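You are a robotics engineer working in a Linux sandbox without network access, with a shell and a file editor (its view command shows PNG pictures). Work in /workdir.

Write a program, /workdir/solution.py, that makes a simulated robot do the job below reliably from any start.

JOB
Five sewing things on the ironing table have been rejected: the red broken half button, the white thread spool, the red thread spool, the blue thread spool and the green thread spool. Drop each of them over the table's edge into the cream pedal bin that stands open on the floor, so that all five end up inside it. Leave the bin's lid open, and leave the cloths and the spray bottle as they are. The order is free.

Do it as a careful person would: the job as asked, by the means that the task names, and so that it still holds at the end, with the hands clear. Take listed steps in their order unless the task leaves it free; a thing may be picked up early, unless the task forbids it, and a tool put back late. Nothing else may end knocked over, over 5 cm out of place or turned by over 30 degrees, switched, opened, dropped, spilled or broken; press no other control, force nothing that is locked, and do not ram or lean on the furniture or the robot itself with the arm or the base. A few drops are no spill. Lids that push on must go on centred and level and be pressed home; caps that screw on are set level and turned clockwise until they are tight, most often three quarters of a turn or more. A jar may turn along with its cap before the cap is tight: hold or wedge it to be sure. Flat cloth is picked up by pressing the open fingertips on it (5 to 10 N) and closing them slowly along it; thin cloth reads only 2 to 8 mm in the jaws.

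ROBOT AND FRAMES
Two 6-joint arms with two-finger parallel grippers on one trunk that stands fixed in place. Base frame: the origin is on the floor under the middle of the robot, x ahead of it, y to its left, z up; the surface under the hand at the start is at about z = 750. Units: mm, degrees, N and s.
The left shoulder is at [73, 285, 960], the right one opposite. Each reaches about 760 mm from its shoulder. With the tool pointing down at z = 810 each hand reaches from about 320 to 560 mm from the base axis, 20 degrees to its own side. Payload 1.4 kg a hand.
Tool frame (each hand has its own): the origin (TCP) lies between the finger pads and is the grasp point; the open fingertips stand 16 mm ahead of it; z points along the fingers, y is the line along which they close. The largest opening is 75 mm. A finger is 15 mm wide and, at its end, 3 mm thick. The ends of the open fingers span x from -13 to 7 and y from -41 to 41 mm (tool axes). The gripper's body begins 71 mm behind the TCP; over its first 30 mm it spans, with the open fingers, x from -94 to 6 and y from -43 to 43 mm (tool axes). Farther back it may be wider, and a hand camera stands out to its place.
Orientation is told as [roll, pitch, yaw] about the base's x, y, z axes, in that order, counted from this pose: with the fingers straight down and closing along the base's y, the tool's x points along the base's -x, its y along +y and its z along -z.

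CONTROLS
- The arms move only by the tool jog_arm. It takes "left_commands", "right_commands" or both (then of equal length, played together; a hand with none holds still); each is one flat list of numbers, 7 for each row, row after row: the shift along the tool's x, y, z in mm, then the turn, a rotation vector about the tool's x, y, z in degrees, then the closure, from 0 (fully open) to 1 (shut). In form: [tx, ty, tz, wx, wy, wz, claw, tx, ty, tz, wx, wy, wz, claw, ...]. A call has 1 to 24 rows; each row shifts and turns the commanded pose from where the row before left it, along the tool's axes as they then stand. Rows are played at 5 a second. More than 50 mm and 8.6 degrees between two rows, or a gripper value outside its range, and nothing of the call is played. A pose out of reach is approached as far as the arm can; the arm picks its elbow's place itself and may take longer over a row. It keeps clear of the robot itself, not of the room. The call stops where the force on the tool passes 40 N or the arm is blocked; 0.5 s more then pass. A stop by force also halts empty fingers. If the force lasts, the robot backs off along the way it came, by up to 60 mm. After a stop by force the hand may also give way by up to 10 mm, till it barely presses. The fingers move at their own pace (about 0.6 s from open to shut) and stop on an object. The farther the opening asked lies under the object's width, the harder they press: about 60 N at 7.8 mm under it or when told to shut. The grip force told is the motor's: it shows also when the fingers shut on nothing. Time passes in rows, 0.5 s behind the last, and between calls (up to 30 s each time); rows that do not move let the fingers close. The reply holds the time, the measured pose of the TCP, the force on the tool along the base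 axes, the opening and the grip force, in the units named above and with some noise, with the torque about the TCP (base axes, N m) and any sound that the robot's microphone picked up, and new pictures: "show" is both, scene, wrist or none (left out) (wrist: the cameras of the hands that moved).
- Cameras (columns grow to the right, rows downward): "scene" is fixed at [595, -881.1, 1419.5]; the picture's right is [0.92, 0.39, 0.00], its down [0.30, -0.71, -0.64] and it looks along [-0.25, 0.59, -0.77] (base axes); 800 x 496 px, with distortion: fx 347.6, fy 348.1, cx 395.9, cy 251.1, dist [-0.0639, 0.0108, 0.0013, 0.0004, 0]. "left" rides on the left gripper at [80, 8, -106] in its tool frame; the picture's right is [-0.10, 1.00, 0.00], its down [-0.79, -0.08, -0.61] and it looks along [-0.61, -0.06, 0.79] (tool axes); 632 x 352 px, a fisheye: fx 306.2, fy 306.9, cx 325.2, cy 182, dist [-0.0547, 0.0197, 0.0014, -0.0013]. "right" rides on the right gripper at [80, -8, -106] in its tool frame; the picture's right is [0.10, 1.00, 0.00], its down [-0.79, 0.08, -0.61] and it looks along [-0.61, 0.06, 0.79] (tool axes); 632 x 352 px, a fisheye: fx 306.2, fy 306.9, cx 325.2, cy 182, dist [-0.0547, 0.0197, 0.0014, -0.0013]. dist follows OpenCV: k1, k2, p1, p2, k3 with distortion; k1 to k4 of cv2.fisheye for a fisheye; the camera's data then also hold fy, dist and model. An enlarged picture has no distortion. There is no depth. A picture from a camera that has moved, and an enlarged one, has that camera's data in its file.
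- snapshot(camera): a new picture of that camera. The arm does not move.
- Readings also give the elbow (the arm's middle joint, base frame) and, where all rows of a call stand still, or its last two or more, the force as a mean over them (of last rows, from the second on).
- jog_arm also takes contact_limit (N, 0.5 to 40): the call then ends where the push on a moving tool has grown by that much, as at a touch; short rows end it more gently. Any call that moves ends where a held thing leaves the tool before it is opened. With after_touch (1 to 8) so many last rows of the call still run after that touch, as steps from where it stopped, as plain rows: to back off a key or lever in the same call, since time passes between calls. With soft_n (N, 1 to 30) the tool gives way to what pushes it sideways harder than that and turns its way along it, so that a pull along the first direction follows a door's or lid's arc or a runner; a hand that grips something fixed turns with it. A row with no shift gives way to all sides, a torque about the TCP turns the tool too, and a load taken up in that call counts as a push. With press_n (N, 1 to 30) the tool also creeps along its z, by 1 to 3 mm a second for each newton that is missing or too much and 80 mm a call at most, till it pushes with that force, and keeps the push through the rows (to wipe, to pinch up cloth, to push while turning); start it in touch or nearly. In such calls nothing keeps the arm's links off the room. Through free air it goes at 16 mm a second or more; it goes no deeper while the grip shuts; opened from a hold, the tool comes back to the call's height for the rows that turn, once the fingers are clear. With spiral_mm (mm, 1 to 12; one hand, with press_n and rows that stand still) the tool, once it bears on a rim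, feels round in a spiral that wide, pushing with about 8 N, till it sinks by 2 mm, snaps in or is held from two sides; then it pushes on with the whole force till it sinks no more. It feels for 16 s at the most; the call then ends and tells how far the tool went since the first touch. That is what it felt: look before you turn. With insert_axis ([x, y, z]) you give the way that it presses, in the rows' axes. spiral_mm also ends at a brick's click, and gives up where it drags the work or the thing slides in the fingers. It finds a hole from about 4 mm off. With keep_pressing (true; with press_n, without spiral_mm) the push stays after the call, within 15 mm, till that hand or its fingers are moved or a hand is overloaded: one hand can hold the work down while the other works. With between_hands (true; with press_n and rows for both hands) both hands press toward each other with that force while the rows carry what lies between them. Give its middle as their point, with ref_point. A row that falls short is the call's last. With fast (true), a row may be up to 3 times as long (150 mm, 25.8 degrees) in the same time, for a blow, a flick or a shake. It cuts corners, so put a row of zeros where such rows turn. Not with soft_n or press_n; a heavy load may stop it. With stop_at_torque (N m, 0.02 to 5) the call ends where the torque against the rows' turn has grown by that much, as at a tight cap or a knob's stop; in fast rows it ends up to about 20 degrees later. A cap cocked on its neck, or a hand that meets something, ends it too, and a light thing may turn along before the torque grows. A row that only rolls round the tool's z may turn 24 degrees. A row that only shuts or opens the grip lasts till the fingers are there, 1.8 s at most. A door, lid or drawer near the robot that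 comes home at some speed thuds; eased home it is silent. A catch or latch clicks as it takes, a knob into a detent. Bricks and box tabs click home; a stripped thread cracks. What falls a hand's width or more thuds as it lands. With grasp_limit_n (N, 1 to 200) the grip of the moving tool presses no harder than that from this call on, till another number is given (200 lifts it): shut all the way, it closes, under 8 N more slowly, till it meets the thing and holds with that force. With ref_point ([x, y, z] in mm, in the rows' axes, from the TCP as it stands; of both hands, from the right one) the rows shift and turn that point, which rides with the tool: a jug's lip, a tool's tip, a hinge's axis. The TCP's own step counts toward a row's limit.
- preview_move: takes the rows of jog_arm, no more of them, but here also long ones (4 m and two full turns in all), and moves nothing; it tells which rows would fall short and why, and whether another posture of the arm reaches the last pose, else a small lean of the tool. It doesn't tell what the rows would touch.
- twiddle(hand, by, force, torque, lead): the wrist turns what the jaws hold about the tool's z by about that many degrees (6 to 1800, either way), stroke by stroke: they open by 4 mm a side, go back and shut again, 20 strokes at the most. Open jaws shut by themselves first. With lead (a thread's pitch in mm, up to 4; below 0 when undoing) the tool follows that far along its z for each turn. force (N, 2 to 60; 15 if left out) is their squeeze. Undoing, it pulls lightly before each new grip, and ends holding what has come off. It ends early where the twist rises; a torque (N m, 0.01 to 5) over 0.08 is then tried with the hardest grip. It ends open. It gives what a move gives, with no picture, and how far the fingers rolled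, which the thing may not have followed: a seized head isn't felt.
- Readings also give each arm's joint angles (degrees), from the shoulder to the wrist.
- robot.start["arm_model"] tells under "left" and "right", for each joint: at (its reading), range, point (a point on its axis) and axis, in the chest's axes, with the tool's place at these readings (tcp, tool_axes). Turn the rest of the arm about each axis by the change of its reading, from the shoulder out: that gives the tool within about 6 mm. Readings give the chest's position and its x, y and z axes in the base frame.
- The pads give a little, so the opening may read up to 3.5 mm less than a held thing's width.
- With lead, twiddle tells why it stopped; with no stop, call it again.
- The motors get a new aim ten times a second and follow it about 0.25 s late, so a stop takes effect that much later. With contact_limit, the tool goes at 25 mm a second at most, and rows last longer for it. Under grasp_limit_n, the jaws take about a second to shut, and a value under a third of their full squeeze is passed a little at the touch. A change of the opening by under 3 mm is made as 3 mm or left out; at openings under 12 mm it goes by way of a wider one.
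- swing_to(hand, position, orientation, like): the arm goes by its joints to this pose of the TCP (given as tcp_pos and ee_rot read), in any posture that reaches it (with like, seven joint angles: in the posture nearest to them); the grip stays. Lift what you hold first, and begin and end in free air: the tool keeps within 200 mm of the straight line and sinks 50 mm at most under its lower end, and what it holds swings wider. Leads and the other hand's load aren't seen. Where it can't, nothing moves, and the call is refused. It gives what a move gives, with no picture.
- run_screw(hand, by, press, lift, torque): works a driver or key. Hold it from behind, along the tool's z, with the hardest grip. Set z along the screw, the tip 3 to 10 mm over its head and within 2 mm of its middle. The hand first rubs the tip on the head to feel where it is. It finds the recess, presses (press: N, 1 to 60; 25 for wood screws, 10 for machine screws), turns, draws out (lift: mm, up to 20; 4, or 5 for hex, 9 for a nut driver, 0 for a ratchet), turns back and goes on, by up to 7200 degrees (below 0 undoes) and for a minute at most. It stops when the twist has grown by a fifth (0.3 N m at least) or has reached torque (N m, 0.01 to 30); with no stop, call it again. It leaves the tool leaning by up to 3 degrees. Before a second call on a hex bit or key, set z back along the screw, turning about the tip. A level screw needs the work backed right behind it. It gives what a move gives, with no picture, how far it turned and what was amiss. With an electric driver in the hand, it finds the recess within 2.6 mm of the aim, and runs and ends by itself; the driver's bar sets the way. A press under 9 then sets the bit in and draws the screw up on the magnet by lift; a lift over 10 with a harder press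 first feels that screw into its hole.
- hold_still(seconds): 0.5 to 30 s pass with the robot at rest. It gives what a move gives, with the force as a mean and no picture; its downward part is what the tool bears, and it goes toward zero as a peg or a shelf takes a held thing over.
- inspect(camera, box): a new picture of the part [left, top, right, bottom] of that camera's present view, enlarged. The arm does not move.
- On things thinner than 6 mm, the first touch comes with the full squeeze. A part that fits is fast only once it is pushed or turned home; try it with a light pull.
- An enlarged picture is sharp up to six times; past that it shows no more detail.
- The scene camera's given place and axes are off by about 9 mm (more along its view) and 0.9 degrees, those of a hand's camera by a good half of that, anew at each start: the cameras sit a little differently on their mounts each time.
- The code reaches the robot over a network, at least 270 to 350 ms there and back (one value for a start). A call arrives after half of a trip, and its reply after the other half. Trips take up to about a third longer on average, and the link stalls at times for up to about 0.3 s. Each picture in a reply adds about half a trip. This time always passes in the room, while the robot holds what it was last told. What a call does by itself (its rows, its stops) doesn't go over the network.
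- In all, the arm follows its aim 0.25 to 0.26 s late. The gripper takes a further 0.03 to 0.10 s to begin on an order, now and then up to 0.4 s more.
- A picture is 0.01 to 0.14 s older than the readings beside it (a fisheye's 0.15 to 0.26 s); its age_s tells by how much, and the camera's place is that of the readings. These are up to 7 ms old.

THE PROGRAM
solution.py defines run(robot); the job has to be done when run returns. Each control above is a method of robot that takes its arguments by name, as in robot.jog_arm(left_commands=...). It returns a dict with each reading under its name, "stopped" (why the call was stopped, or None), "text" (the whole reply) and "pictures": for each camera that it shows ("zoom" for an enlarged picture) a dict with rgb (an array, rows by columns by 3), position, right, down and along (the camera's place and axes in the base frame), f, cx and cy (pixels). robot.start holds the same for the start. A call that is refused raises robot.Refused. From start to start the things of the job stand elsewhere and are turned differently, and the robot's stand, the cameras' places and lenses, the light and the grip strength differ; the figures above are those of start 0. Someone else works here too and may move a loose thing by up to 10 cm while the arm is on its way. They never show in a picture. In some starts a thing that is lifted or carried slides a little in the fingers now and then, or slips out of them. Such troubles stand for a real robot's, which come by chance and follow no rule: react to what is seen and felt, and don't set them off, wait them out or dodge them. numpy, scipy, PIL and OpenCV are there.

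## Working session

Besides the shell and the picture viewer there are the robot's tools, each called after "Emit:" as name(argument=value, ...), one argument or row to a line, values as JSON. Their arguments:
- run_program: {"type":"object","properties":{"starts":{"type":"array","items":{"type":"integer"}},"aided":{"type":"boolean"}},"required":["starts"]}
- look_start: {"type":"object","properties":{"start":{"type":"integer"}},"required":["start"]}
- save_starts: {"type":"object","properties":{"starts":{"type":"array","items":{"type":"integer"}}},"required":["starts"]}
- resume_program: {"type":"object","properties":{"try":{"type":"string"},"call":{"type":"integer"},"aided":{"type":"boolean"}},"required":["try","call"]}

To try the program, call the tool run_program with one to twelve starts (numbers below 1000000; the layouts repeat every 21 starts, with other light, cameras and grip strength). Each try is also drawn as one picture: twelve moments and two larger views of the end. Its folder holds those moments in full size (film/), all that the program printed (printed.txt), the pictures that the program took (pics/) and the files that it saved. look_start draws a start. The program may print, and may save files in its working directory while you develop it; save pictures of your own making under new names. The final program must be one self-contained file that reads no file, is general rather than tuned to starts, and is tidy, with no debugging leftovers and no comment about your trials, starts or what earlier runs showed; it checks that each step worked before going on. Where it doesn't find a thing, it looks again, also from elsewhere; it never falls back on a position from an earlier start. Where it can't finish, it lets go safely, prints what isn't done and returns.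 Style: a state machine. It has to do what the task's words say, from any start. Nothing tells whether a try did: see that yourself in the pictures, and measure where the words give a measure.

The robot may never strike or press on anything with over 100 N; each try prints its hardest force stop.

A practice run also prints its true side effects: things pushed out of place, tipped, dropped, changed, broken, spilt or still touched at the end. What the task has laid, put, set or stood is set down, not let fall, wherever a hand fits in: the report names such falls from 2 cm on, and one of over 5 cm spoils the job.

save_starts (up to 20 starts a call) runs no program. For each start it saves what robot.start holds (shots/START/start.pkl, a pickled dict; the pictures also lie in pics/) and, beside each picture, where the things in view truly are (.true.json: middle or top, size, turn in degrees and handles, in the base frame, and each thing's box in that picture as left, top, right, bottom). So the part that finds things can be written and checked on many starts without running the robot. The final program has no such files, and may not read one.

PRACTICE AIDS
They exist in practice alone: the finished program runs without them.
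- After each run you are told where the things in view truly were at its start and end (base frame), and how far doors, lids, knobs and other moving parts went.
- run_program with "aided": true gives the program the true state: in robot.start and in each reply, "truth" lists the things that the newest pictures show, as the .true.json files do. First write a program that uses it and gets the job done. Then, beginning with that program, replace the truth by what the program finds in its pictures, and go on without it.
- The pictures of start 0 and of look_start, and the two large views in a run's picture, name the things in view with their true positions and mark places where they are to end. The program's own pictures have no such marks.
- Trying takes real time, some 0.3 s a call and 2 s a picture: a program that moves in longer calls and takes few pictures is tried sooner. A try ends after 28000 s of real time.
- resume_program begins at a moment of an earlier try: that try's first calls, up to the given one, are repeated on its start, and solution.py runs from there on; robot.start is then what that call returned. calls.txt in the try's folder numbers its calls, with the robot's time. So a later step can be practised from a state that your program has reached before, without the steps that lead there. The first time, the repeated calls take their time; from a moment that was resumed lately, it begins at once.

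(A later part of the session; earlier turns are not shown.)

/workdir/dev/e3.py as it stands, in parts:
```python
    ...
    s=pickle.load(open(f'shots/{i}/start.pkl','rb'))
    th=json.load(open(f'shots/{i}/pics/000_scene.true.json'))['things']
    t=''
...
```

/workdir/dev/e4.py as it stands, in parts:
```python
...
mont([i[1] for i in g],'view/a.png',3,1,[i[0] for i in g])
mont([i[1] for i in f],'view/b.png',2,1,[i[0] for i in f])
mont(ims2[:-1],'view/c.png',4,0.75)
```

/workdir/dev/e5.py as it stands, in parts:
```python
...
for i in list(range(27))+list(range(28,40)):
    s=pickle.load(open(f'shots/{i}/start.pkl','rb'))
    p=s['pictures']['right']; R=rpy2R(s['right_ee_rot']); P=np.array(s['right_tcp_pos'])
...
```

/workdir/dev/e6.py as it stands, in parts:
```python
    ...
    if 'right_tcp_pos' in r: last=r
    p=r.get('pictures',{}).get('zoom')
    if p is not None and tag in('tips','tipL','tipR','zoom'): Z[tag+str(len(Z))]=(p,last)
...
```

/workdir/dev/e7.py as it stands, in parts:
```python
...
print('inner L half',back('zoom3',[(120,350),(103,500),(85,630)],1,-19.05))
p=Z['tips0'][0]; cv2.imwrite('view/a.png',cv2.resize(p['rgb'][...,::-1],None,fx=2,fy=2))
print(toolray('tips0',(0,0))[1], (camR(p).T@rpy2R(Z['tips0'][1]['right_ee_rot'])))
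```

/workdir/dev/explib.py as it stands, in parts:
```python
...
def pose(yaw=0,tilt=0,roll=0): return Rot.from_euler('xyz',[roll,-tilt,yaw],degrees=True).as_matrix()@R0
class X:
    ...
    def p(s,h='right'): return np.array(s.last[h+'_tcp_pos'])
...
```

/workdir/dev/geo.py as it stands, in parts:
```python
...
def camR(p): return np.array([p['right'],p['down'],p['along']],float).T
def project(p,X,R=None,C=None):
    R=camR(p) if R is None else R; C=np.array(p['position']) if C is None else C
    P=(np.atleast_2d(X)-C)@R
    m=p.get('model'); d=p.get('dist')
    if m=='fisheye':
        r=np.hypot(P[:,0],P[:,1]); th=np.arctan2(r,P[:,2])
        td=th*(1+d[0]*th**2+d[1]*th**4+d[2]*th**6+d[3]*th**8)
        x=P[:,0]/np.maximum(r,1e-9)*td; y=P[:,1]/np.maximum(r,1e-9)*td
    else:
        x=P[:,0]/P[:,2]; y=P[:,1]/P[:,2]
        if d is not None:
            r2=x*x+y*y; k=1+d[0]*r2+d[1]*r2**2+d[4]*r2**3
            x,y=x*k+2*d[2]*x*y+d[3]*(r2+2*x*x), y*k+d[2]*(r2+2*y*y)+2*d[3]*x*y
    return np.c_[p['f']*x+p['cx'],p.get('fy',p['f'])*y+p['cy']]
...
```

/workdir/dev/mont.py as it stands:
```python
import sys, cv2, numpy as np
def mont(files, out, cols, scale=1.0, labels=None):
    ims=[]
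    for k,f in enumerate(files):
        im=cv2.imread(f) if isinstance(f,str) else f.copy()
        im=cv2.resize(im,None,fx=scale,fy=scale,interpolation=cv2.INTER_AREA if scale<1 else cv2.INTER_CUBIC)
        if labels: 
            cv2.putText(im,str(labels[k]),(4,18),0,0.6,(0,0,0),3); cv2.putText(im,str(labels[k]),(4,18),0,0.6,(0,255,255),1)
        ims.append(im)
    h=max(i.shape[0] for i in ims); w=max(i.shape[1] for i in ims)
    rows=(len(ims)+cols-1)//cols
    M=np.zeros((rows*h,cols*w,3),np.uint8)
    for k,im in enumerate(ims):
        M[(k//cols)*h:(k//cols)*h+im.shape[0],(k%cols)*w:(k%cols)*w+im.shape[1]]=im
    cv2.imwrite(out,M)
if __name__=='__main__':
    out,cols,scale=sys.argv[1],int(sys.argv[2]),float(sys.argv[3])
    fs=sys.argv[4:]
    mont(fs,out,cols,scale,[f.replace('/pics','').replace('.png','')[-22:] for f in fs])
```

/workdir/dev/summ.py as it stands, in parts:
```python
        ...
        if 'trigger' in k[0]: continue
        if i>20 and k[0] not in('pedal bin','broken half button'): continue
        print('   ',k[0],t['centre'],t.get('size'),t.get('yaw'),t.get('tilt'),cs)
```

```bash
mkdir -p /workdir/src; cd /workdir; cat > src/10_head.py <<'E'
"""Drop four thread spools and a broken half button from the ironing table into the pedal bin.

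The right hand does the job and its camera guides it. Lengths are in mm and angles in degrees,
in the base frame. A hand pose is [x, y, z, yaw, tilt]: the fingers close along a level line,
yaw turns the hand about the vertical, and a positive tilt points the fingers forward.
"""
from dataclasses import dataclass

import cv2
import numpy as np
from scipy import ndimage, optimize
from scipy.spatial.transform import Rotation

TABLE_Z = 750.0
SPOOL_RADIUS, SPOOL_HEIGHT = 14.0, 43.0
BUTTON_RADIUS, BUTTON_HEIGHT = 11.0, 3.0
BOTTLE_HEIGHT = 225.0
BIN_RADIUS, BIN_HEIGHT = 125.0, 345.0

FULL_OPENING = 75.0
TIP_AHEAD = 15.0
UP = np.array([0.0, 0.0, 1.0])
FINGERS_DOWN = np.diag([-1.0, 1.0, -1.0])


def heading(degrees):
    """The level unit vector(s) at this angle from the base's x axis."""
    angle = np.radians(degrees)
    return np.stack([np.cos(angle), np.sin(angle), np.zeros_like(angle)], axis=-1)


def bearing(vector):
    return np.degrees(np.arctan2(vector[..., 1], vector[..., 0]))


def wrap(degrees, period=360.0):
    return (degrees + period / 2) % period - period / 2


def level_distance(a, b):
    return np.hypot(a[..., 0] - b[..., 0], a[..., 1] - b[..., 1])


def tool_axes(poses):
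    """The tool's axes, as the columns of a matrix, for each pose."""
    ahead, side = heading(poses[..., 3]), heading(poses[..., 3] + 90)
    tilt = np.radians(poses[..., 4:5])
    along = np.sin(tilt) * ahead - np.cos(tilt) * UP
    return np.stack([np.cross(side, along), side, along], axis=-1)


def shifted(pose, shift):
    return np.r_[pose[:3] + shift, pose[3:]]


E
cat > src/20_plan.py <<'E'
# ---------------------------------------------------------------- reach and clearance

SHOULDER = np.array([60.0, -300.0, 960.0])
SHOULDER_OFFSET, UPPER_ARM, FOREARM, WRIST_LINK, ELBOW_OFFSET = 20.0, 264.0, 252.3, 74.0, 13.8
WRIST_IN_TOOL = np.array([-44.0, 0.0, -166.3])
PLATFORM_MIDDLE, PLATFORM_HALF = np.array([50.0, 0.0, 829.0]), np.array([117.0, 445.0, 31.0])
LEFT_PARK = np.array([260.0, 470.0, 1000.0, 40.0, 0.0])

# Balls (x, y, z, radius) that cover the hand, in the tool frame; a finger's y counts from its pad.
FINGER_BALLS = np.array([[0, 1, 8, 7], [-5, 3, -6, 11], [-22, 3, -8, 8], [-8, 8, -26, 14],
                         [-38, 6, -25, 11], [-8, 14, -50, 16], [-35, 14, -48, 16],
                         [-60, 14, -48, 15], [-83, 14, -50, 14]], float)
BODY_BALLS = np.array([[x, y, -77, 20] for x in (-11, -44, -77) for y in (-27, 27)]
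                      + [[-44, 0, z, 32] for z in (-105, -140, -175)]
                      + [[20, -4, -119, 10], [50, -6, -117, 10], [87, -8, -114, 20]], float)


def solve_arm(poses):
    """Degrees to the nearest joint limit (below 0: out of reach), and balls covering the arm."""
    axes = tool_axes(poses)
    along = axes[..., 2]
    wrist = poses[..., :3] + axes @ WRIST_IN_TOOL
    swing = bearing(wrist - SHOULDER)
    out, side = heading(swing), heading(swing + 90)
    pitch = np.arctan2((along * out).sum(-1), along[..., 2]) % (2 * np.pi)
    link = np.sin(pitch)[..., None] * out + np.cos(pitch)[..., None] * UP
    front = np.cross(link, side)
    knuckle = wrist - WRIST_LINK * link
    root = SHOULDER + SHOULDER_OFFSET * out
    span = np.linalg.norm(knuckle - root, axis=-1)
    bend = np.arccos(np.clip((span ** 2 - UPPER_ARM ** 2 - FOREARM ** 2)
                             / (2 * UPPER_ARM * FOREARM), -1, 1))
    lift = (np.arctan2(((knuckle - root) * out).sum(-1), (knuckle - root)[..., 2])
            - np.arctan2(FOREARM * np.sin(bend), UPPER_ARM + FOREARM * np.cos(bend)))
    nod = np.degrees(pitch - lift - bend) - ELBOW_OFFSET
    roll = np.degrees(np.arctan2((axes[..., 1] * front).sum(-1), -(axes[..., 0] * front).sum(-1)))
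    room = np.min([(UPPER_ARM + FOREARM - 4 - span) / 2, 155 - np.degrees(bend),
                   86 - np.abs(nod), 114 - np.abs(roll), 95 - np.abs(swing)], axis=0)
    elbow = root + UPPER_ARM * (np.sin(lift)[..., None] * out + np.cos(lift)[..., None] * UP)
    centres = np.stack([wrist + 65 * front, knuckle, 0.7 * knuckle + 0.3 * elbow,
                        0.4 * knuckle + 0.6 * elbow], axis=-2)
    return room, centres, np.array([42.0, 48.0, 48.0, 48.0])


@dataclass
class Post:
    """An upright cylinder to keep clear of, by `keep` mm where there is room for that."""
    place: np.ndarray
    radius: float
    low: float
    high: float
    keep: float

    def distance(self, points):
        aside = level_distance(points, self.place) - self.radius
        above = np.maximum(points[..., 2] - self.high, self.low - points[..., 2])
        return (np.hypot(np.maximum(aside, 0), np.maximum(above, 0))
                + np.minimum(np.maximum(aside, above), 0))


ROBOT_POSTS = [Post(SHOULDER, 42, 860, 1230, 25), Post(np.array([50.0, 0.0]), 25, 860, 1600, 25),
               Post(LEFT_PARK[:3] + 40 * heading(LEFT_PARK[3]), 130, 980, 1400, 30)]


class Space:
    """Where the hand may go, among the given posts, at one opening and with or without a load."""

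    LEAST_GAP = 6.0

    def __init__(self, posts, opening=FULL_OPENING, load=None, floor=TABLE_Z + 18):
        fingers = FINGER_BALLS + [0, opening / 2, 0, 0]
        self.balls = np.vstack([fingers, fingers * [1, -1, 1, 1], BODY_BALLS]
                               + ([] if load is None else [load]))
        self.posts = ROBOT_POSTS + posts
        self.floor = floor
        self.loaded = load is not None

    def judge(self, poses):
        """For each pose: by how much it breaks a limit (0 if it doesn't), and how cramped it is."""
        room, arm_centres, arm_radii = solve_arm(poses)
        hand = poses[..., None, :3] + self.balls[:, :3] @ np.swapaxes(tool_axes(poses), -1, -2)
        centres = np.concatenate([hand, arm_centres], axis=-2).astype(np.float32)
        radii = np.r_[self.balls[:, 3], arm_radii].astype(np.float32)
        outside = np.maximum(np.abs(hand - PLATFORM_MIDDLE) - PLATFORM_HALF, 0)
        gaps = [((np.linalg.norm(outside, axis=-1) - self.balls[:, 3]).min(-1), 22)]
        gaps += [((post.distance(centres) - radii).min(-1), post.keep) for post in self.posts]
        sunk = self.floor - (centres[..., 2] - radii).min(-1)
        fault = np.maximum(-room, 0) + np.maximum(sunk, 0)
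        cramp = np.maximum(1 - room / 8, 0) ** 2 / 4
        for gap, keep in gaps:
            fault = fault + np.maximum(self.LEAST_GAP - gap, 0)
            cramp = cramp + np.maximum(1 - gap / keep, 0) ** 2
        return fault, cramp

    def choose(self, stages, dislike):
        """Of alternatives, each a row of poses, the index of the best feasible one, or None."""
        fault, cramp = self.judge(stages)
        cost = np.where(fault.max(-1) > 0, np.inf, dislike + 10 * cramp.max(-1) + 3 * cramp.mean(-1))
        return int(cost.argmin()) if np.isfinite(cost.min()) else None

    def route(self, start, goal):
        """Waypoints from start to goal, short and clear, and low with a load; None if there are none."""
        ends = np.array([start, goal])
        allowed = self.judge(ends)[0][0] + 0.5
        line = np.linspace(start, goal, 5)
        fault, cramp = self.judge(np.linspace(start, goal, 60))
        if fault.max() <= allowed and cramp.max() <= self.judge(ends)[1].max() + 0.02:
            return ends
        random = np.random.default_rng(0)
        for _ in range(4):
            best = line[None]
            for spread in np.geomspace(1, 0.06, 14):
                paths = best[random.integers(len(best), size=200)]
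                noise = random.normal(size=(200, 3, 5)) + random.normal(size=(200, 1, 5))
                paths[:, 1:-1] += spread * noise * [45, 45, 35, 30, 9]
                paths = np.concatenate([best, paths])
                best = paths[np.argsort(self._cost(paths))[:12]]
            if self.judge(self._along(best[0], 30))[0].max() <= allowed:
                return best[0]
        return None

    @staticmethod
    def _along(paths, count):
        share = (np.arange(count)[:, None] + 0.5) / count
        return paths[..., :-1, None, :] * (1 - share) + paths[..., 1:, None, :] * share

    def _cost(self, paths):
        poses = self._along(paths, 8)
        fault, cramp = self.judge(poses)
        rate = 1 + 30 * cramp + 10 * fault
        if self.loaded:
            rate += np.maximum(poses[..., 2] - paths[:, [0, -1], 2].max(), 0) / 25
        steps = np.linalg.norm(np.diff(paths, axis=1) * [1, 1, 1, 0.7, 1], axis=-1)
        return (steps * rate.mean(-1)).sum(-1) + 100 * fault.max((1, 2))


def bottle_posts(place):
    return [Post(place, 38, TABLE_Z, TABLE_Z + 150, 45),
            Post(place, 58, TABLE_Z + 160, TABLE_Z + BOTTLE_HEIGHT, 40)]


def poses_at(point, tilts, yaws=None):
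    """Poses at one point, over a fan of yaws about the arm's own direction and the given tilts."""
    if yaws is None:
        yaws = bearing(point - SHOULDER) + np.arange(-110, 111, 10.0)
    return np.array([[*point, yaw, tilt] for yaw in yaws for tilt in tilts], float)


E
cat > dev/p1.py <<'E'
import sys,json,time,pickle
exec(open('src/10_head.py').read()+open('src/20_plan.py').read())
np.set_printoptions(precision=0,suppress=True,linewidth=200)
def gap(sp,poses,posts):
    room,ac,ar=solve_arm(poses)
    hand=poses[...,None,:3]+sp.balls[:,:3]@np.swapaxes(tool_axes(poses),-1,-2)
    c=np.concatenate([hand,ac],-2); r=np.r_[sp.balls[:,3],ar]
    return min((p.distance(c)-r).min() for p in posts)
for i in range(21):
    th=json.load(open(f'shots/{i}/pics/000_scene.true.json'))['things']
    S=[np.array(t['centre']) for t in th if 'spool' in t['name']]
    b=[t for t in th if t['name']=='water spray bottle'][0]; B=np.array(b['centre'])+14*heading(b['yaw'])
    bn=np.array([t for t in th if t['name']=='pedal bin'][0]['centre']); bp=bottle_posts(B)
    sp=Space(bp,28,[0,0,15,15])
    c=poses_at(np.r_[bn[:2],810],np.arange(-20,31,5.)); k=sp.choose(c[:,None],np.abs(c[:,4]+15)/20+np.abs(c[:,3]-bearing(bn-SHOULDER))/200); drop=c[k]
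    print('==',i,'drop',drop,'gap',round(gap(sp,drop[None],bp)))
    S.sort(key=lambda s:level_distance(s,B))
    for j,s in enumerate(S):
        posts=bp+[Post(o,14,750,793,25) for o in S[j+1:]]
        sp=Space(posts,56,floor=753)
        c=poses_at(np.r_[s[:2],779],np.arange(0,46,5.))
        st=np.stack([c+[0,0,h,0,0] for h in(0,30,60,90)],1)
        k=sp.choose(st,(c[:,4]/25)**2+np.abs(c[:,3]-bearing(s-SHOULDER))/200)
        if k is None: print('   none',s); continue
        g=c[k]; t=time.time()
        sp2=Space(posts,28,[0,0,15,15]); r=sp2.route(shifted(g,32*UP),drop)
        print('  ',g,'gap',round(gap(sp,st[k],bp)),'route',None if r is None else (round(gap(sp2,sp2._along(r,30),bp)),round(sp2.judge(sp2._along(r,30))[1].max(),2),r[1:-1].round().astype(int).tolist()),round(time.time()-t,1))
E
python3 dev/p1.py
```

```text
== 0 drop [ 293. -581.  810.  -50.  -15.] gap 114
   [ 414. -182.  779.   18.    0.] gap 110 route (22, np.float64(0.26), [[241, -214, 862, -23, -6], [214, -221, 910, 31, -22], [143, -525, 930, -42, -15]]) 0.9
   [291. -81. 779.  43.   0.] gap 214 route (26, np.float64(0.16), [[241, -223, 879, 36, -10], [170, -357, 942, -43, -23], [231, -480, 834, -70, -14]]) 0.8
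   [430. -14. 779.  28.   5.] gap 221 route (31, np.float64(0.05), [[454, -113, 811, -36, 51], [550, -300, 825, -83, 34], [572, -592, 800, -47, 30]]) 0.7
   [518.   2. 779.  33.  25.] gap 201 route (37, np.float64(0.0), [[492, -200, 809, -56, 6], [527, -369, 798, -63, 12], [457, -561, 810, -136, -17]]) 0.6
== 1 drop [ 230. -646.  810.  -64.  -15.] gap 181
   [ 381. -296.  779.   41.    0.] gap 38 route (27, np.float64(0.12), [[241, -340, 886, 21, -8], [206, -448, 903, -49, -3], [202, -504, 812, -34, -30]]) 0.8
   [ 488. -113.  779.   24.    5.] gap 188 route (27, np.float64(0.11), [[306, -241, 808, 11, 6], [248, -306, 913, 1, -9], [199, -508, 833, -114, 3]]) 0.8
   [356. -96. 779.  35.   0.] gap 232 route (25, np.float64(0.16), [[283, -188, 801, 35, -4], [229, -380, 893, -9, -5], [213, -436, 854, -76, 0]]) 0.7
   [600. -47. 779.  25.  35.] gap 192 route (34, np.float64(0.04), [[337, -157, 801, -49, 7], [241, -292, 904, -28, -14], [200, -365, 921, -22, -14]]) 0.6
== 2 drop [ 281. -623.  810.  -56.  -15.] gap 137
   [ 390. -308.  779.   39.    0.] gap 26 route (33, np.float64(0.03), [[289, -309, 850, 35, -2], [200, -404, 924, 12, -15], [200, -545, 837, -32, -3]]) 0.9
   [ 267. -330.  779.   32.    0.] gap 34 route (32, np.float64(0.07), [[229, -319, 921, -18, -13], [214, -507, 846, 0, 7], [204, -526, 814, 9, -12]]) 0.8
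   [ 325. -269.  779.    7.    0.] gap 61 route (25, np.float64(0.14), [[282, -288, 807, 31, 5], [234, -379, 904, 38, -16], [207, -438, 884, -13, -2]]) 0.7
   [399. -61. 779.  35.   0.] gap 247 route (28, np.float64(0.11), [[280, -138, 803, 79, -17], [273, -199, 838, 53, -6], [209, -432, 914, -35, -7]]) 0.6
== 3 drop [ 296. -477.  810.  -37.  -15.] gap 77
   [ 318. -197.  779.   52.    0.] gap 41 route (17, np.float64(0.42), [[183, -301, 923, 60, -32], [172, -390, 941, -4, -20], [178, -395, 932, -69, -23]]) 0.8
   [ 467. -114.  779.   25.    0.] gap 94 route (39, np.float64(0.0), [[519, -359, 800, -98, -7], [404, -522, 810, -136, 11], [344, -532, 806, -103, -5]]) 0.7
   [ 245. -110.  779.   36.    0.] gap 142 route (18, np.float64(0.35), [[191, -177, 907, -10, -49], [193, -203, 926, -4, -21], [173, -373, 923, -24, -22]]) 0.7
   [311. -71. 779.  42.   0.] gap 153 route (17, np.float64(0.35), [[234, -172, 863, 38, -23], [222, -229, 888, 73, -14], [160, -348, 941, -24, -27]]) 0.6
== 4 drop [ 368. -523.  810.  -36.  -15.] gap 54
   [ 449. -289.  779.  -88.   40.] gap 17 route (13, np.float64(0.52), [[384, -275, 832, -68, 57], [311, -282, 854, -89, 20], [310, -467, 880, -89, 28]]) 0.8
   [ 421. -240.  779.    9.    5.] gap 47 route (29, np.float64(0.07), [[266, -348, 886, 46, -4], [261, -400, 864, -9, 5], [251, -415, 819, -69, 5]]) 0.8
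   [ 504. -162.  779.   17.    5.] gap 127 route (30, np.float64(0.06), [[404, -251, 801, 48, 11], [278, -316, 891, 16, 1], [229, -455, 837, -73, 1]]) 0.7
   [ 397. -126.  779.   27.    0.] gap 168 route (35, np.float64(0.03), [[330, -213, 800, 12, 6], [258, -359, 891, 25, -4], [247, -502, 848, 12, 8]]) 0.6
== 5 drop [ 281. -614.  810.  -55.  -15.] gap 138
   [ 296. -276.  779.   56.    0.] gap 42 route (16, np.float64(0.37), [[176, -364, 931, 32, -29], [171, -420, 924, -46, -14], [261, -521, 877, -76, -9]]) 0.8
   [ 426. -229.  779.   11.    0.] gap 72 route (34, np.float64(0.02), [[540, -240, 855, 35, 8], [568, -280, 909, 54, 24], [543, -472, 816, 49, 27]]) 0.8
   [ 278. -148.  779.   35.    0.] gap 159 route (25, np.float64(0.18), [[181, -327, 936, 10, -25], [164, -457, 919, -26, -12], [208, -530, 810, -65, -3]]) 0.7
   [496. -90. 779.  26.  10.] gap 164 route (37, np.float64(0.0), [[529, -226, 810, -3, 19], [498, -519, 807, -118, -10], [449, -564, 806, -128, -7]]) 0.7
== 6 drop [ 282. -612.  810.  -55.  -15.] gap 132
   [ 438. -289.  779.   12.    0.] gap 40 route (26, np.float64(0.12), [[324, -332, 836, 54, -9], [251, -383, 897, 41, -12], [192, -495, 900, 27, -13]]) 0.9
   [ 576. -145.  779.   17.   20.] gap 149 route (30, np.float64(0.09), [[352, -219, 801, 38, 4], [336, -244, 850, 96, -2], [173, -480, 926, 0, -18]]) 0.8
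   [ 513. -111.  779.   -7.   10.] gap 178 route (28, np.float64(0.1), [[307, -195, 837, 38, 2], [228, -367, 899, -18, -7], [223, -466, 842, -113, 2]]) 0.7
   [477. -52. 779.  31.  10.] gap 226 route (28, np.float64(0.1), [[388, -135, 809, 27, -4], [325, -249, 812, 109, 1], [202, -404, 913, -29, -9]]) 0.6
== 7 drop [ 277. -669.  810. -110.  -15.] gap 92
   none [ 327. -391.  771.]
   [ 317. -337.  779.   52.   10.] gap 37 route (24, np.float64(0.16), [[257, -299, 892, 66, -24], [162, -457, 914, -20, -11], [164, -584, 803, -18, -14]]) 0.8
   [ 341. -262.  779.    8.    0.] gap 96 route (23, np.float64(0.19), [[226, -332, 911, -23, -10], [197, -391, 896, -86, -18], [285, -553, 841, -122, -41]]) 0.7
   [ 305. -156.  779.   30.    0.] gap 213 route (26, np.float64(0.16), [[232, -328, 924, -70, -19], [221, -471, 865, -97, -2], [235, -518, 811, -92, 14]]) 0.7
== 8 drop [ 296. -607.  810.  -52.  -15.] gap 126
   [ 346. -232.  779.   13.    0.] gap 56 route (21, np.float64(0.23), [[176, -291, 940, -6, -26], [209, -432, 884, -98, -9], [248, -501, 865, -55, -15]]) 0.9
   [ 293. -194.  779.   24.    0.] gap 108 route (28, np.float64(0.11), [[173, -338, 943, -2, -24], [159, -518, 906, 1, -16], [111, -532, 802, -2, -33]]) 0.8
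   [ 228. -206.  779.   29.    0.] gap 127 route (25, np.float64(0.15), [[210, -247, 924, -17, -24], [191, -275, 942, -30, -25], [177, -455, 910, -80, -20]]) 0.7
   [ 514. -118.  779.   22.   10.] gap 145 route (39, np.float64(0.0), [[529, -264, 809, -61, 14], [517, -434, 807, -115, -13], [480, -570, 803, -130, -11]]) 0.6
== 9 drop [ 260. -590.  810.  -55.  -15.] gap 89
   none [ 276. -393.  771.]
   [ 421. -203.  779.   15.    0.] gap 124 route (38, np.float64(0.0), [[450, -311, 802, -32, 0], [515, -457, 802, -115, 3], [367, -641, 806, -111, -5]]) 0.8
   [ 299. -192.  779.   24.    0.] gap 135 route (36, np.float64(0.07), [[504, -302, 828, 102, -6], [483, -502, 850, 25, -4], [295, -664, 798, 41, -27]]) 1.5
   [ 232. -136.  779.   54.    0.] gap 196 route (25, np.float64(0.2), [[231, -188, 890, 4, -22], [272, -312, 984, -15, -4], [191, -453, 980, -49, -9]]) 0.6
== 10 drop [ 278. -585.  810.  -53.  -15.] gap 125
   [ 283. -255.  779.   11.    0.] gap 46 route (28, np.float64(0.11), [[254, -329, 976, 44, -11], [254, -352, 984, 26, -8], [237, -440, 965, -37, 1]]) 0.9
   [ 263. -126.  779.   61.   10.] gap 162 route (18, np.float64(0.34), [[262, -189, 871, -20, -15], [209, -235, 932, -11, -19], [197, -420, 898, -108, -25]]) 0.8
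   [292. -70. 779.  45.   0.] gap 222 route (20, np.float64(0.27), [[239, -198, 852, -12, -14], [203, -249, 937, 27, -19], [187, -356, 913, -56, -20]]) 0.7
   [479. -56. 779.  30.  10.] gap 186 route (40, np.float64(0.0), [[538, -197, 807, -32, 24], [621, -389, 808, 10, 31], [520, -500, 803, 29, 18]]) 0.6
== 11 drop [ 277. -539.  810.  -48.  -15.] gap 82
   [ 337. -282.  779.   54.    5.] gap 21 route (22, np.float64(0.19), [[235, -250, 900, 11, -8], [196, -299, 927, 11, -22], [171, -397, 926, -56, -19]]) 0.9
   [ 265. -293.  779.   32.    0.] gap 35 route (28, np.float64(0.11), [[178, -306, 942, 4, -25], [164, -486, 902, -74, -11], [192, -490, 851, -65, -30]]) 0.8
   [ 375. -189.  779.   19.    0.] gap 101 route (24, np.float64(0.16), [[262, -159, 808, -22, -16], [201, -257, 934, -13, -21], [175, -376, 933, -56, -25]]) 0.8
   none [ 221. -230.  771.]
== 12 drop [ 233. -643.  810.  -63.  -15.] gap 136
   [ 351. -295.  779.   21.    0.] gap 34 route (36, np.float64(0.01), [[538, -316, 802, -28, 27], [517, -441, 889, -61, 10], [389, -578, 798, -142, -19]]) 1.1
   [ 374. -139.  779.   27.    5.] gap 172 route (32, np.float64(0.04), [[542, -277, 881, -6, 32], [451, -356, 912, -33, -4], [486, -515, 933, 20, 13]]) 0.8
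   [320. -58. 779.  13.   0.] gap 242 route (17, np.float64(0.38), [[269, -204, 849, -41, -15], [178, -319, 930, 16, -25], [128, -420, 927, -82, -21]]) 0.7
   [401. -46. 779.  37.   0.] gap 244 route (43, np.float64(0.0), [[458, -189, 802, -24, -17], [507, -411, 800, -54, 5], [402, -615, 800, -150, -1]]) 0.6
== 13 drop [ 310. -554.  810.  -45.  -15.] gap 127
   [ 430. -218.  779.  -18.    0.] gap 29 route (21, np.float64(0.22), [[266, -224, 859, 20, -17], [226, -312, 904, 38, -15], [211, -396, 891, -31, -7]]) 0.9
   [ 351. -181.  779.   22.    0.] gap 80 route (31, np.float64(0.07), [[210, -301, 912, 15, -17], [196, -403, 925, 2, -15], [249, -475, 864, -26, -17]]) 0.8
   [ 429. -147.  779.   23.    0.] gap 110 route (27, np.float64(0.12), [[252, -231, 809, 15, -14], [227, -295, 905, 26, -13], [199, -351, 912, -35, -15]]) 0.7
   [469.   6. 779.  37.  15.] gap 194 route (36, np.float64(0.01), [[454, -183, 800, -51, 16], [564, -246, 812, -62, 13], [530, -539, 806, -133, -11]]) 0.7
== 14 drop [ 312. -588.  810.  -49.  -15.] gap 53
   none [ 339. -389.  771.]
   [ 331. -274.  779.    5.    0.] gap 85 route (30, np.float64(0.1), [[194, -346, 919, 5, -20], [171, -494, 901, -17, -6], [152, -492, 842, -61, -11]]) 1.0
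   none [ 241. -274.  771.]
   [ 448. -149.  779.   21.    0.] gap 205 route (36, np.float64(0.01), [[534, -404, 809, 87, 2], [546, -402, 806, 78, 6], [479, -604, 799, 11, 20]]) 0.7
== 15 drop [ 283. -642.  810.  -87.  -15.] gap 131
   [ 388. -322.  779.  -84.   45.] gap 24 route (21, np.float64(0.22), [[318, -276, 895, -90, 30], [275, -433, 867, -133, 7], [241, -443, 819, -84, 12]]) 0.9
   [ 316. -210.  779.  -21.    0.] gap 88 route (26, np.float64(0.14), [[282, -260, 847, -28, -15], [245, -308, 893, 3, -9], [210, -441, 880, -33, -2]]) 0.8
   [ 444. -168.  779.   19.    0.] gap 159 route (29, np.float64(0.07), [[328, -248, 799, 22, -18], [257, -305, 903, -8, -5], [206, -419, 887, -54, -9]]) 0.7
   [ 286. -155.  779.   33.    0.] gap 194 route (31, np.float64(0.05), [[223, -358, 910, -35, -10], [224, -434, 835, -75, 0], [232, -583, 807, -88, 5]]) 0.7
== 16 drop [ 270. -569.  810.  -52.  -15.] gap 160
   [ 366. -219.  779.   55.    0.] gap 38 route (27, np.float64(0.1), [[222, -278, 889, 23, -10], [208, -335, 924, -35, -17], [216, -501, 813, -55, -24]]) 0.9
   [ 485. -172.  779.   17.    0.] gap 83 route (24, np.float64(0.17), [[255, -281, 836, 26, -16], [234, -283, 918, 23, -10], [194, -404, 901, -43, -14]]) 0.8
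   [ 409. -155.  779.   23.    0.] gap 101 route (20, np.float64(0.27), [[281, -250, 808, 80, -1], [230, -302, 914, 56, -20], [204, -472, 874, -50, 2]]) 0.7
   [531. -35. 779.  29.  25.] gap 155 route (29, np.float64(0.11), [[348, -156, 859, 27, 0], [319, -249, 979, 67, 5], [258, -412, 970, -38, 0]]) 0.6
== 17 drop [ 300. -585.  810.  -50.  -15.] gap 113
   [ 402. -244.  779.    9.    0.] gap 48 route (34, np.float64(0.13), [[556, -366, 886, -78, 12], [456, -527, 925, -91, 4], [412, -641, 836, -136, 0]]) 0.9
   [ 315. -126.  779.   34.    0.] gap 172 route (21, np.float64(0.24), [[173, -358, 934, -24, -21], [176, -426, 920, -43, -19], [188, -492, 896, -98, -31]]) 0.8
   [455. -27. 779.  35.  10.] gap 208 route (39, np.float64(0.0), [[559, -265, 810, -21, 10], [534, -427, 800, -81, 2], [429, -592, 808, -145, -9]]) 0.7
   [579. -36. 779.  27.  30.] gap 168 route (38, np.float64(0.0), [[497, -134, 804, -16, 0], [530, -408, 805, -90, 0], [417, -577, 807, -137, -22]]) 0.7
== 18 drop [ 285. -561.  810.  -49.  -15.] gap 100
   [ 310. -206.  779.  -59.    0.] gap 47 route (23, np.float64(0.19), [[266, -255, 864, 8, -11], [192, -282, 930, -6, -23], [159, -507, 899, -49, -13]]) 0.9
   [ 327. -143.  779.   30.    0.] gap 152 route (25, np.float64(0.15), [[183, -304, 935, -9, -22], [161, -481, 904, -83, -21], [174, -490, 848, -43, -30]]) 0.8
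   [414. -53. 779.  35.   5.] gap 206 route (34, np.float64(0.03), [[521, -254, 881, 58, 3], [533, -379, 898, 71, 8], [476, -555, 846, -14, 6]]) 0.7
   [506. -37. 779.  31.  20.] gap 187 route (37, np.float64(0.0), [[507, -96, 818, 83, 37], [528, -256, 796, 120, -30], [499, -512, 810, 57, -7]]) 0.7
== 19 drop [ 583. -255.  810.    5.   15.] gap 42
   [465.  18. 779.  38.  15.] gap 42 route (38, np.float64(0.02), [[380, -84, 810, 43, 18], [375, -195, 801, 56, 38], [429, -281, 811, 17, 25]]) 0.9
   [383.   6. 779.  43.   0.] gap 87 route (38, np.float64(0.0), [[391, -123, 803, -14, 40], [443, -228, 795, -4, 46], [511, -265, 811, 6, 23]]) 0.8
   [386. 163. 779.  55.  30.] gap 196 route (39, np.float64(0.0), [[373, -20, 798, 65, 40], [393, -123, 802, 40, 45], [506, -269, 805, 18, 55]]) 0.8
   [285. 150. 779.  63.  15.] gap 260 route (39, np.float64(0.0), [[300, 122, 801, 86, 25], [304, -3, 808, 22, 17], [415, -270, 805, -2, 20]]) 0.6
== 20 drop [ 281. -619.  810.  -55.  -15.] gap 140
   [ 328. -226.  779.   15.    0.] gap 66 route (17, np.float64(0.34), [[264, -266, 805, 60, -11], [236, -183, 883, 57, -27], [163, -435, 930, -20, -16]]) 0.8
   [ 346. -132.  779.   30.    0.] gap 162 route (25, np.float64(0.2), [[167, -335, 937, 14, -27], [177, -437, 928, -79, -10], [226, -466, 934, -65, -17]]) 0.8
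   [ 269. -141.  779.   37.    0.] gap 169 route (17, np.float64(0.33), [[279, -149, 874, -31, -28], [254, -174, 895, 14, -3], [189, -347, 925, -61, -26]]) 0.7
   [465. -64. 779.  30.   5.] gap 186 route (37, np.float64(0.01), [[507, -229, 808, -45, 6], [526, -361, 803, -82, 4], [470, -623, 797, -102, 27]]) 0.6
```

```bash
cd /workdir; cat > dev/e8.py <<'E'
import sys; sys.path.insert(0,'dev')
from geo import *
from mont import mont
np.set_printoptions(precision=1,suppress=True,linewidth=200)
def calib(p,th):
    # scene camera pose from the boxes of the spools
    S=[t for t in th if 'spool' in t['name'] and 'box' in t]
    a=np.linspace(0,2*np.pi,24,endpoint=False); ring=np.array([[14*np.cos(b),14*np.sin(b),z] for b in a for z in(750,793)])
    R=camR(p); C=np.array(p['position'])
    def f(v):
        o=[]
        for t in S:
            uv=project(p,ring+[t['centre'][0],t['centre'][1],0],Rot.from_rotvec(v[:3]).as_matrix()@R,C+v[3:])
            o+=list(np.r_[uv.min(0),uv.max(0)]-t['box']+0.5)
        return np.r_[o,v[:3]/0.009,v[3:]/5]
    v=least_squares(f,np.zeros(6),x_scale=[.01]*3+[1]*3,loss='soft_l1').x
    q=dict(p); R2=Rot.from_rotvec(v[:3]).as_matrix()@R; q['right'],q['down'],q['along']=R2.T; q['position']=C+v[3:]
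    return q
ims=[]
for i,ang in((25,135),(15,135),(18,135),(24,135),(21,45),(8,45),(19,90),(13,45)):
    s=pickle.load(open(f'shots/{i}/start.pkl','rb')); th=json.load(open(f'shots/{i}/pics/000_scene.true.json'))['things']
    p=calib(s['pictures']['scene'],th); b=[t for t in th if t['name']=='water spray bottle'][0]
    c=np.array(b['centre']); h=np.array([np.cos(np.radians(ang)),np.sin(np.radians(ang)),0])
    U,Z=np.meshgrid(np.arange(-80,80,1/3),np.arange(1000,720,-1/3))
    X=np.c_[c[0]+U.ravel()*h[0],c[1]+U.ravel()*h[1],Z.ravel()]
    uv=project(p,X).reshape(*U.shape,2).astype(np.float32)
    im=cv2.remap(p['rgb'][...,::-1],uv[...,0],uv[...,1],cv2.INTER_CUBIC); o=im.copy()
    for u in range(-60,61,20): cv2.line(im,((u+80)*3,0),((u+80)*3,900),(255,255,0) if u else (0,0,255)); cv2.putText(im,str(u),((u+80)*3,830),0,.5,(255,255,255))
    for z in range(750,1000,25): cv2.line(im,(0,(1000-z)*3),(480,(1000-z)*3),(255,255,0)); cv2.putText(im,str(z),(0,(1000-z)*3),0,.5,(255,255,255))
    ims.append(cv2.addWeighted(im,.5,o,.5,0))
mont(ims,'view/a.png',4,0.8)
ims=[]
for i in (2,15,25,10,3,19):
    s=pickle.load(open(f'shots/{i}/start.pkl','rb')); th=json.load(open(f'shots/{i}/pics/000_scene.true.json'))['things']
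    p=calib(s['pictures']['scene'],th); im=cv2.resize((255*(p['rgb'][...,::-1]/255.)**.6).astype(np.uint8),None,fx=2,fy=2,interpolation=cv2.INTER_CUBIC)
    lo=np.array([-60,-440,800]); hi=np.array([160,440,860])
    for a in range(3):
        for u in(0,1):
            for v in(0,1):
                P=np.zeros((30,3)); P[:,a]=np.linspace(lo[a],hi[a],30); b,c=[k for k in range(3) if k!=a]; P[:,b]=(lo,hi)[u][b]; P[:,c]=(lo,hi)[v][c]
                for q in project(p,P)*2+.5: cv2.circle(im,tuple(q.astype(int)),1,(0,255,0),-1)
    c=(project(p,[50,-250,900])[0]*2).astype(int); c=np.clip(c,[320,250],[1280,740]); ims.append(im[c[1]-250:c[1]+250,c[0]-320:c[0]+320])
mont(ims,'view/b.png',3,1)
E
python3 dev/e8.py
```

```text
(no output)
```

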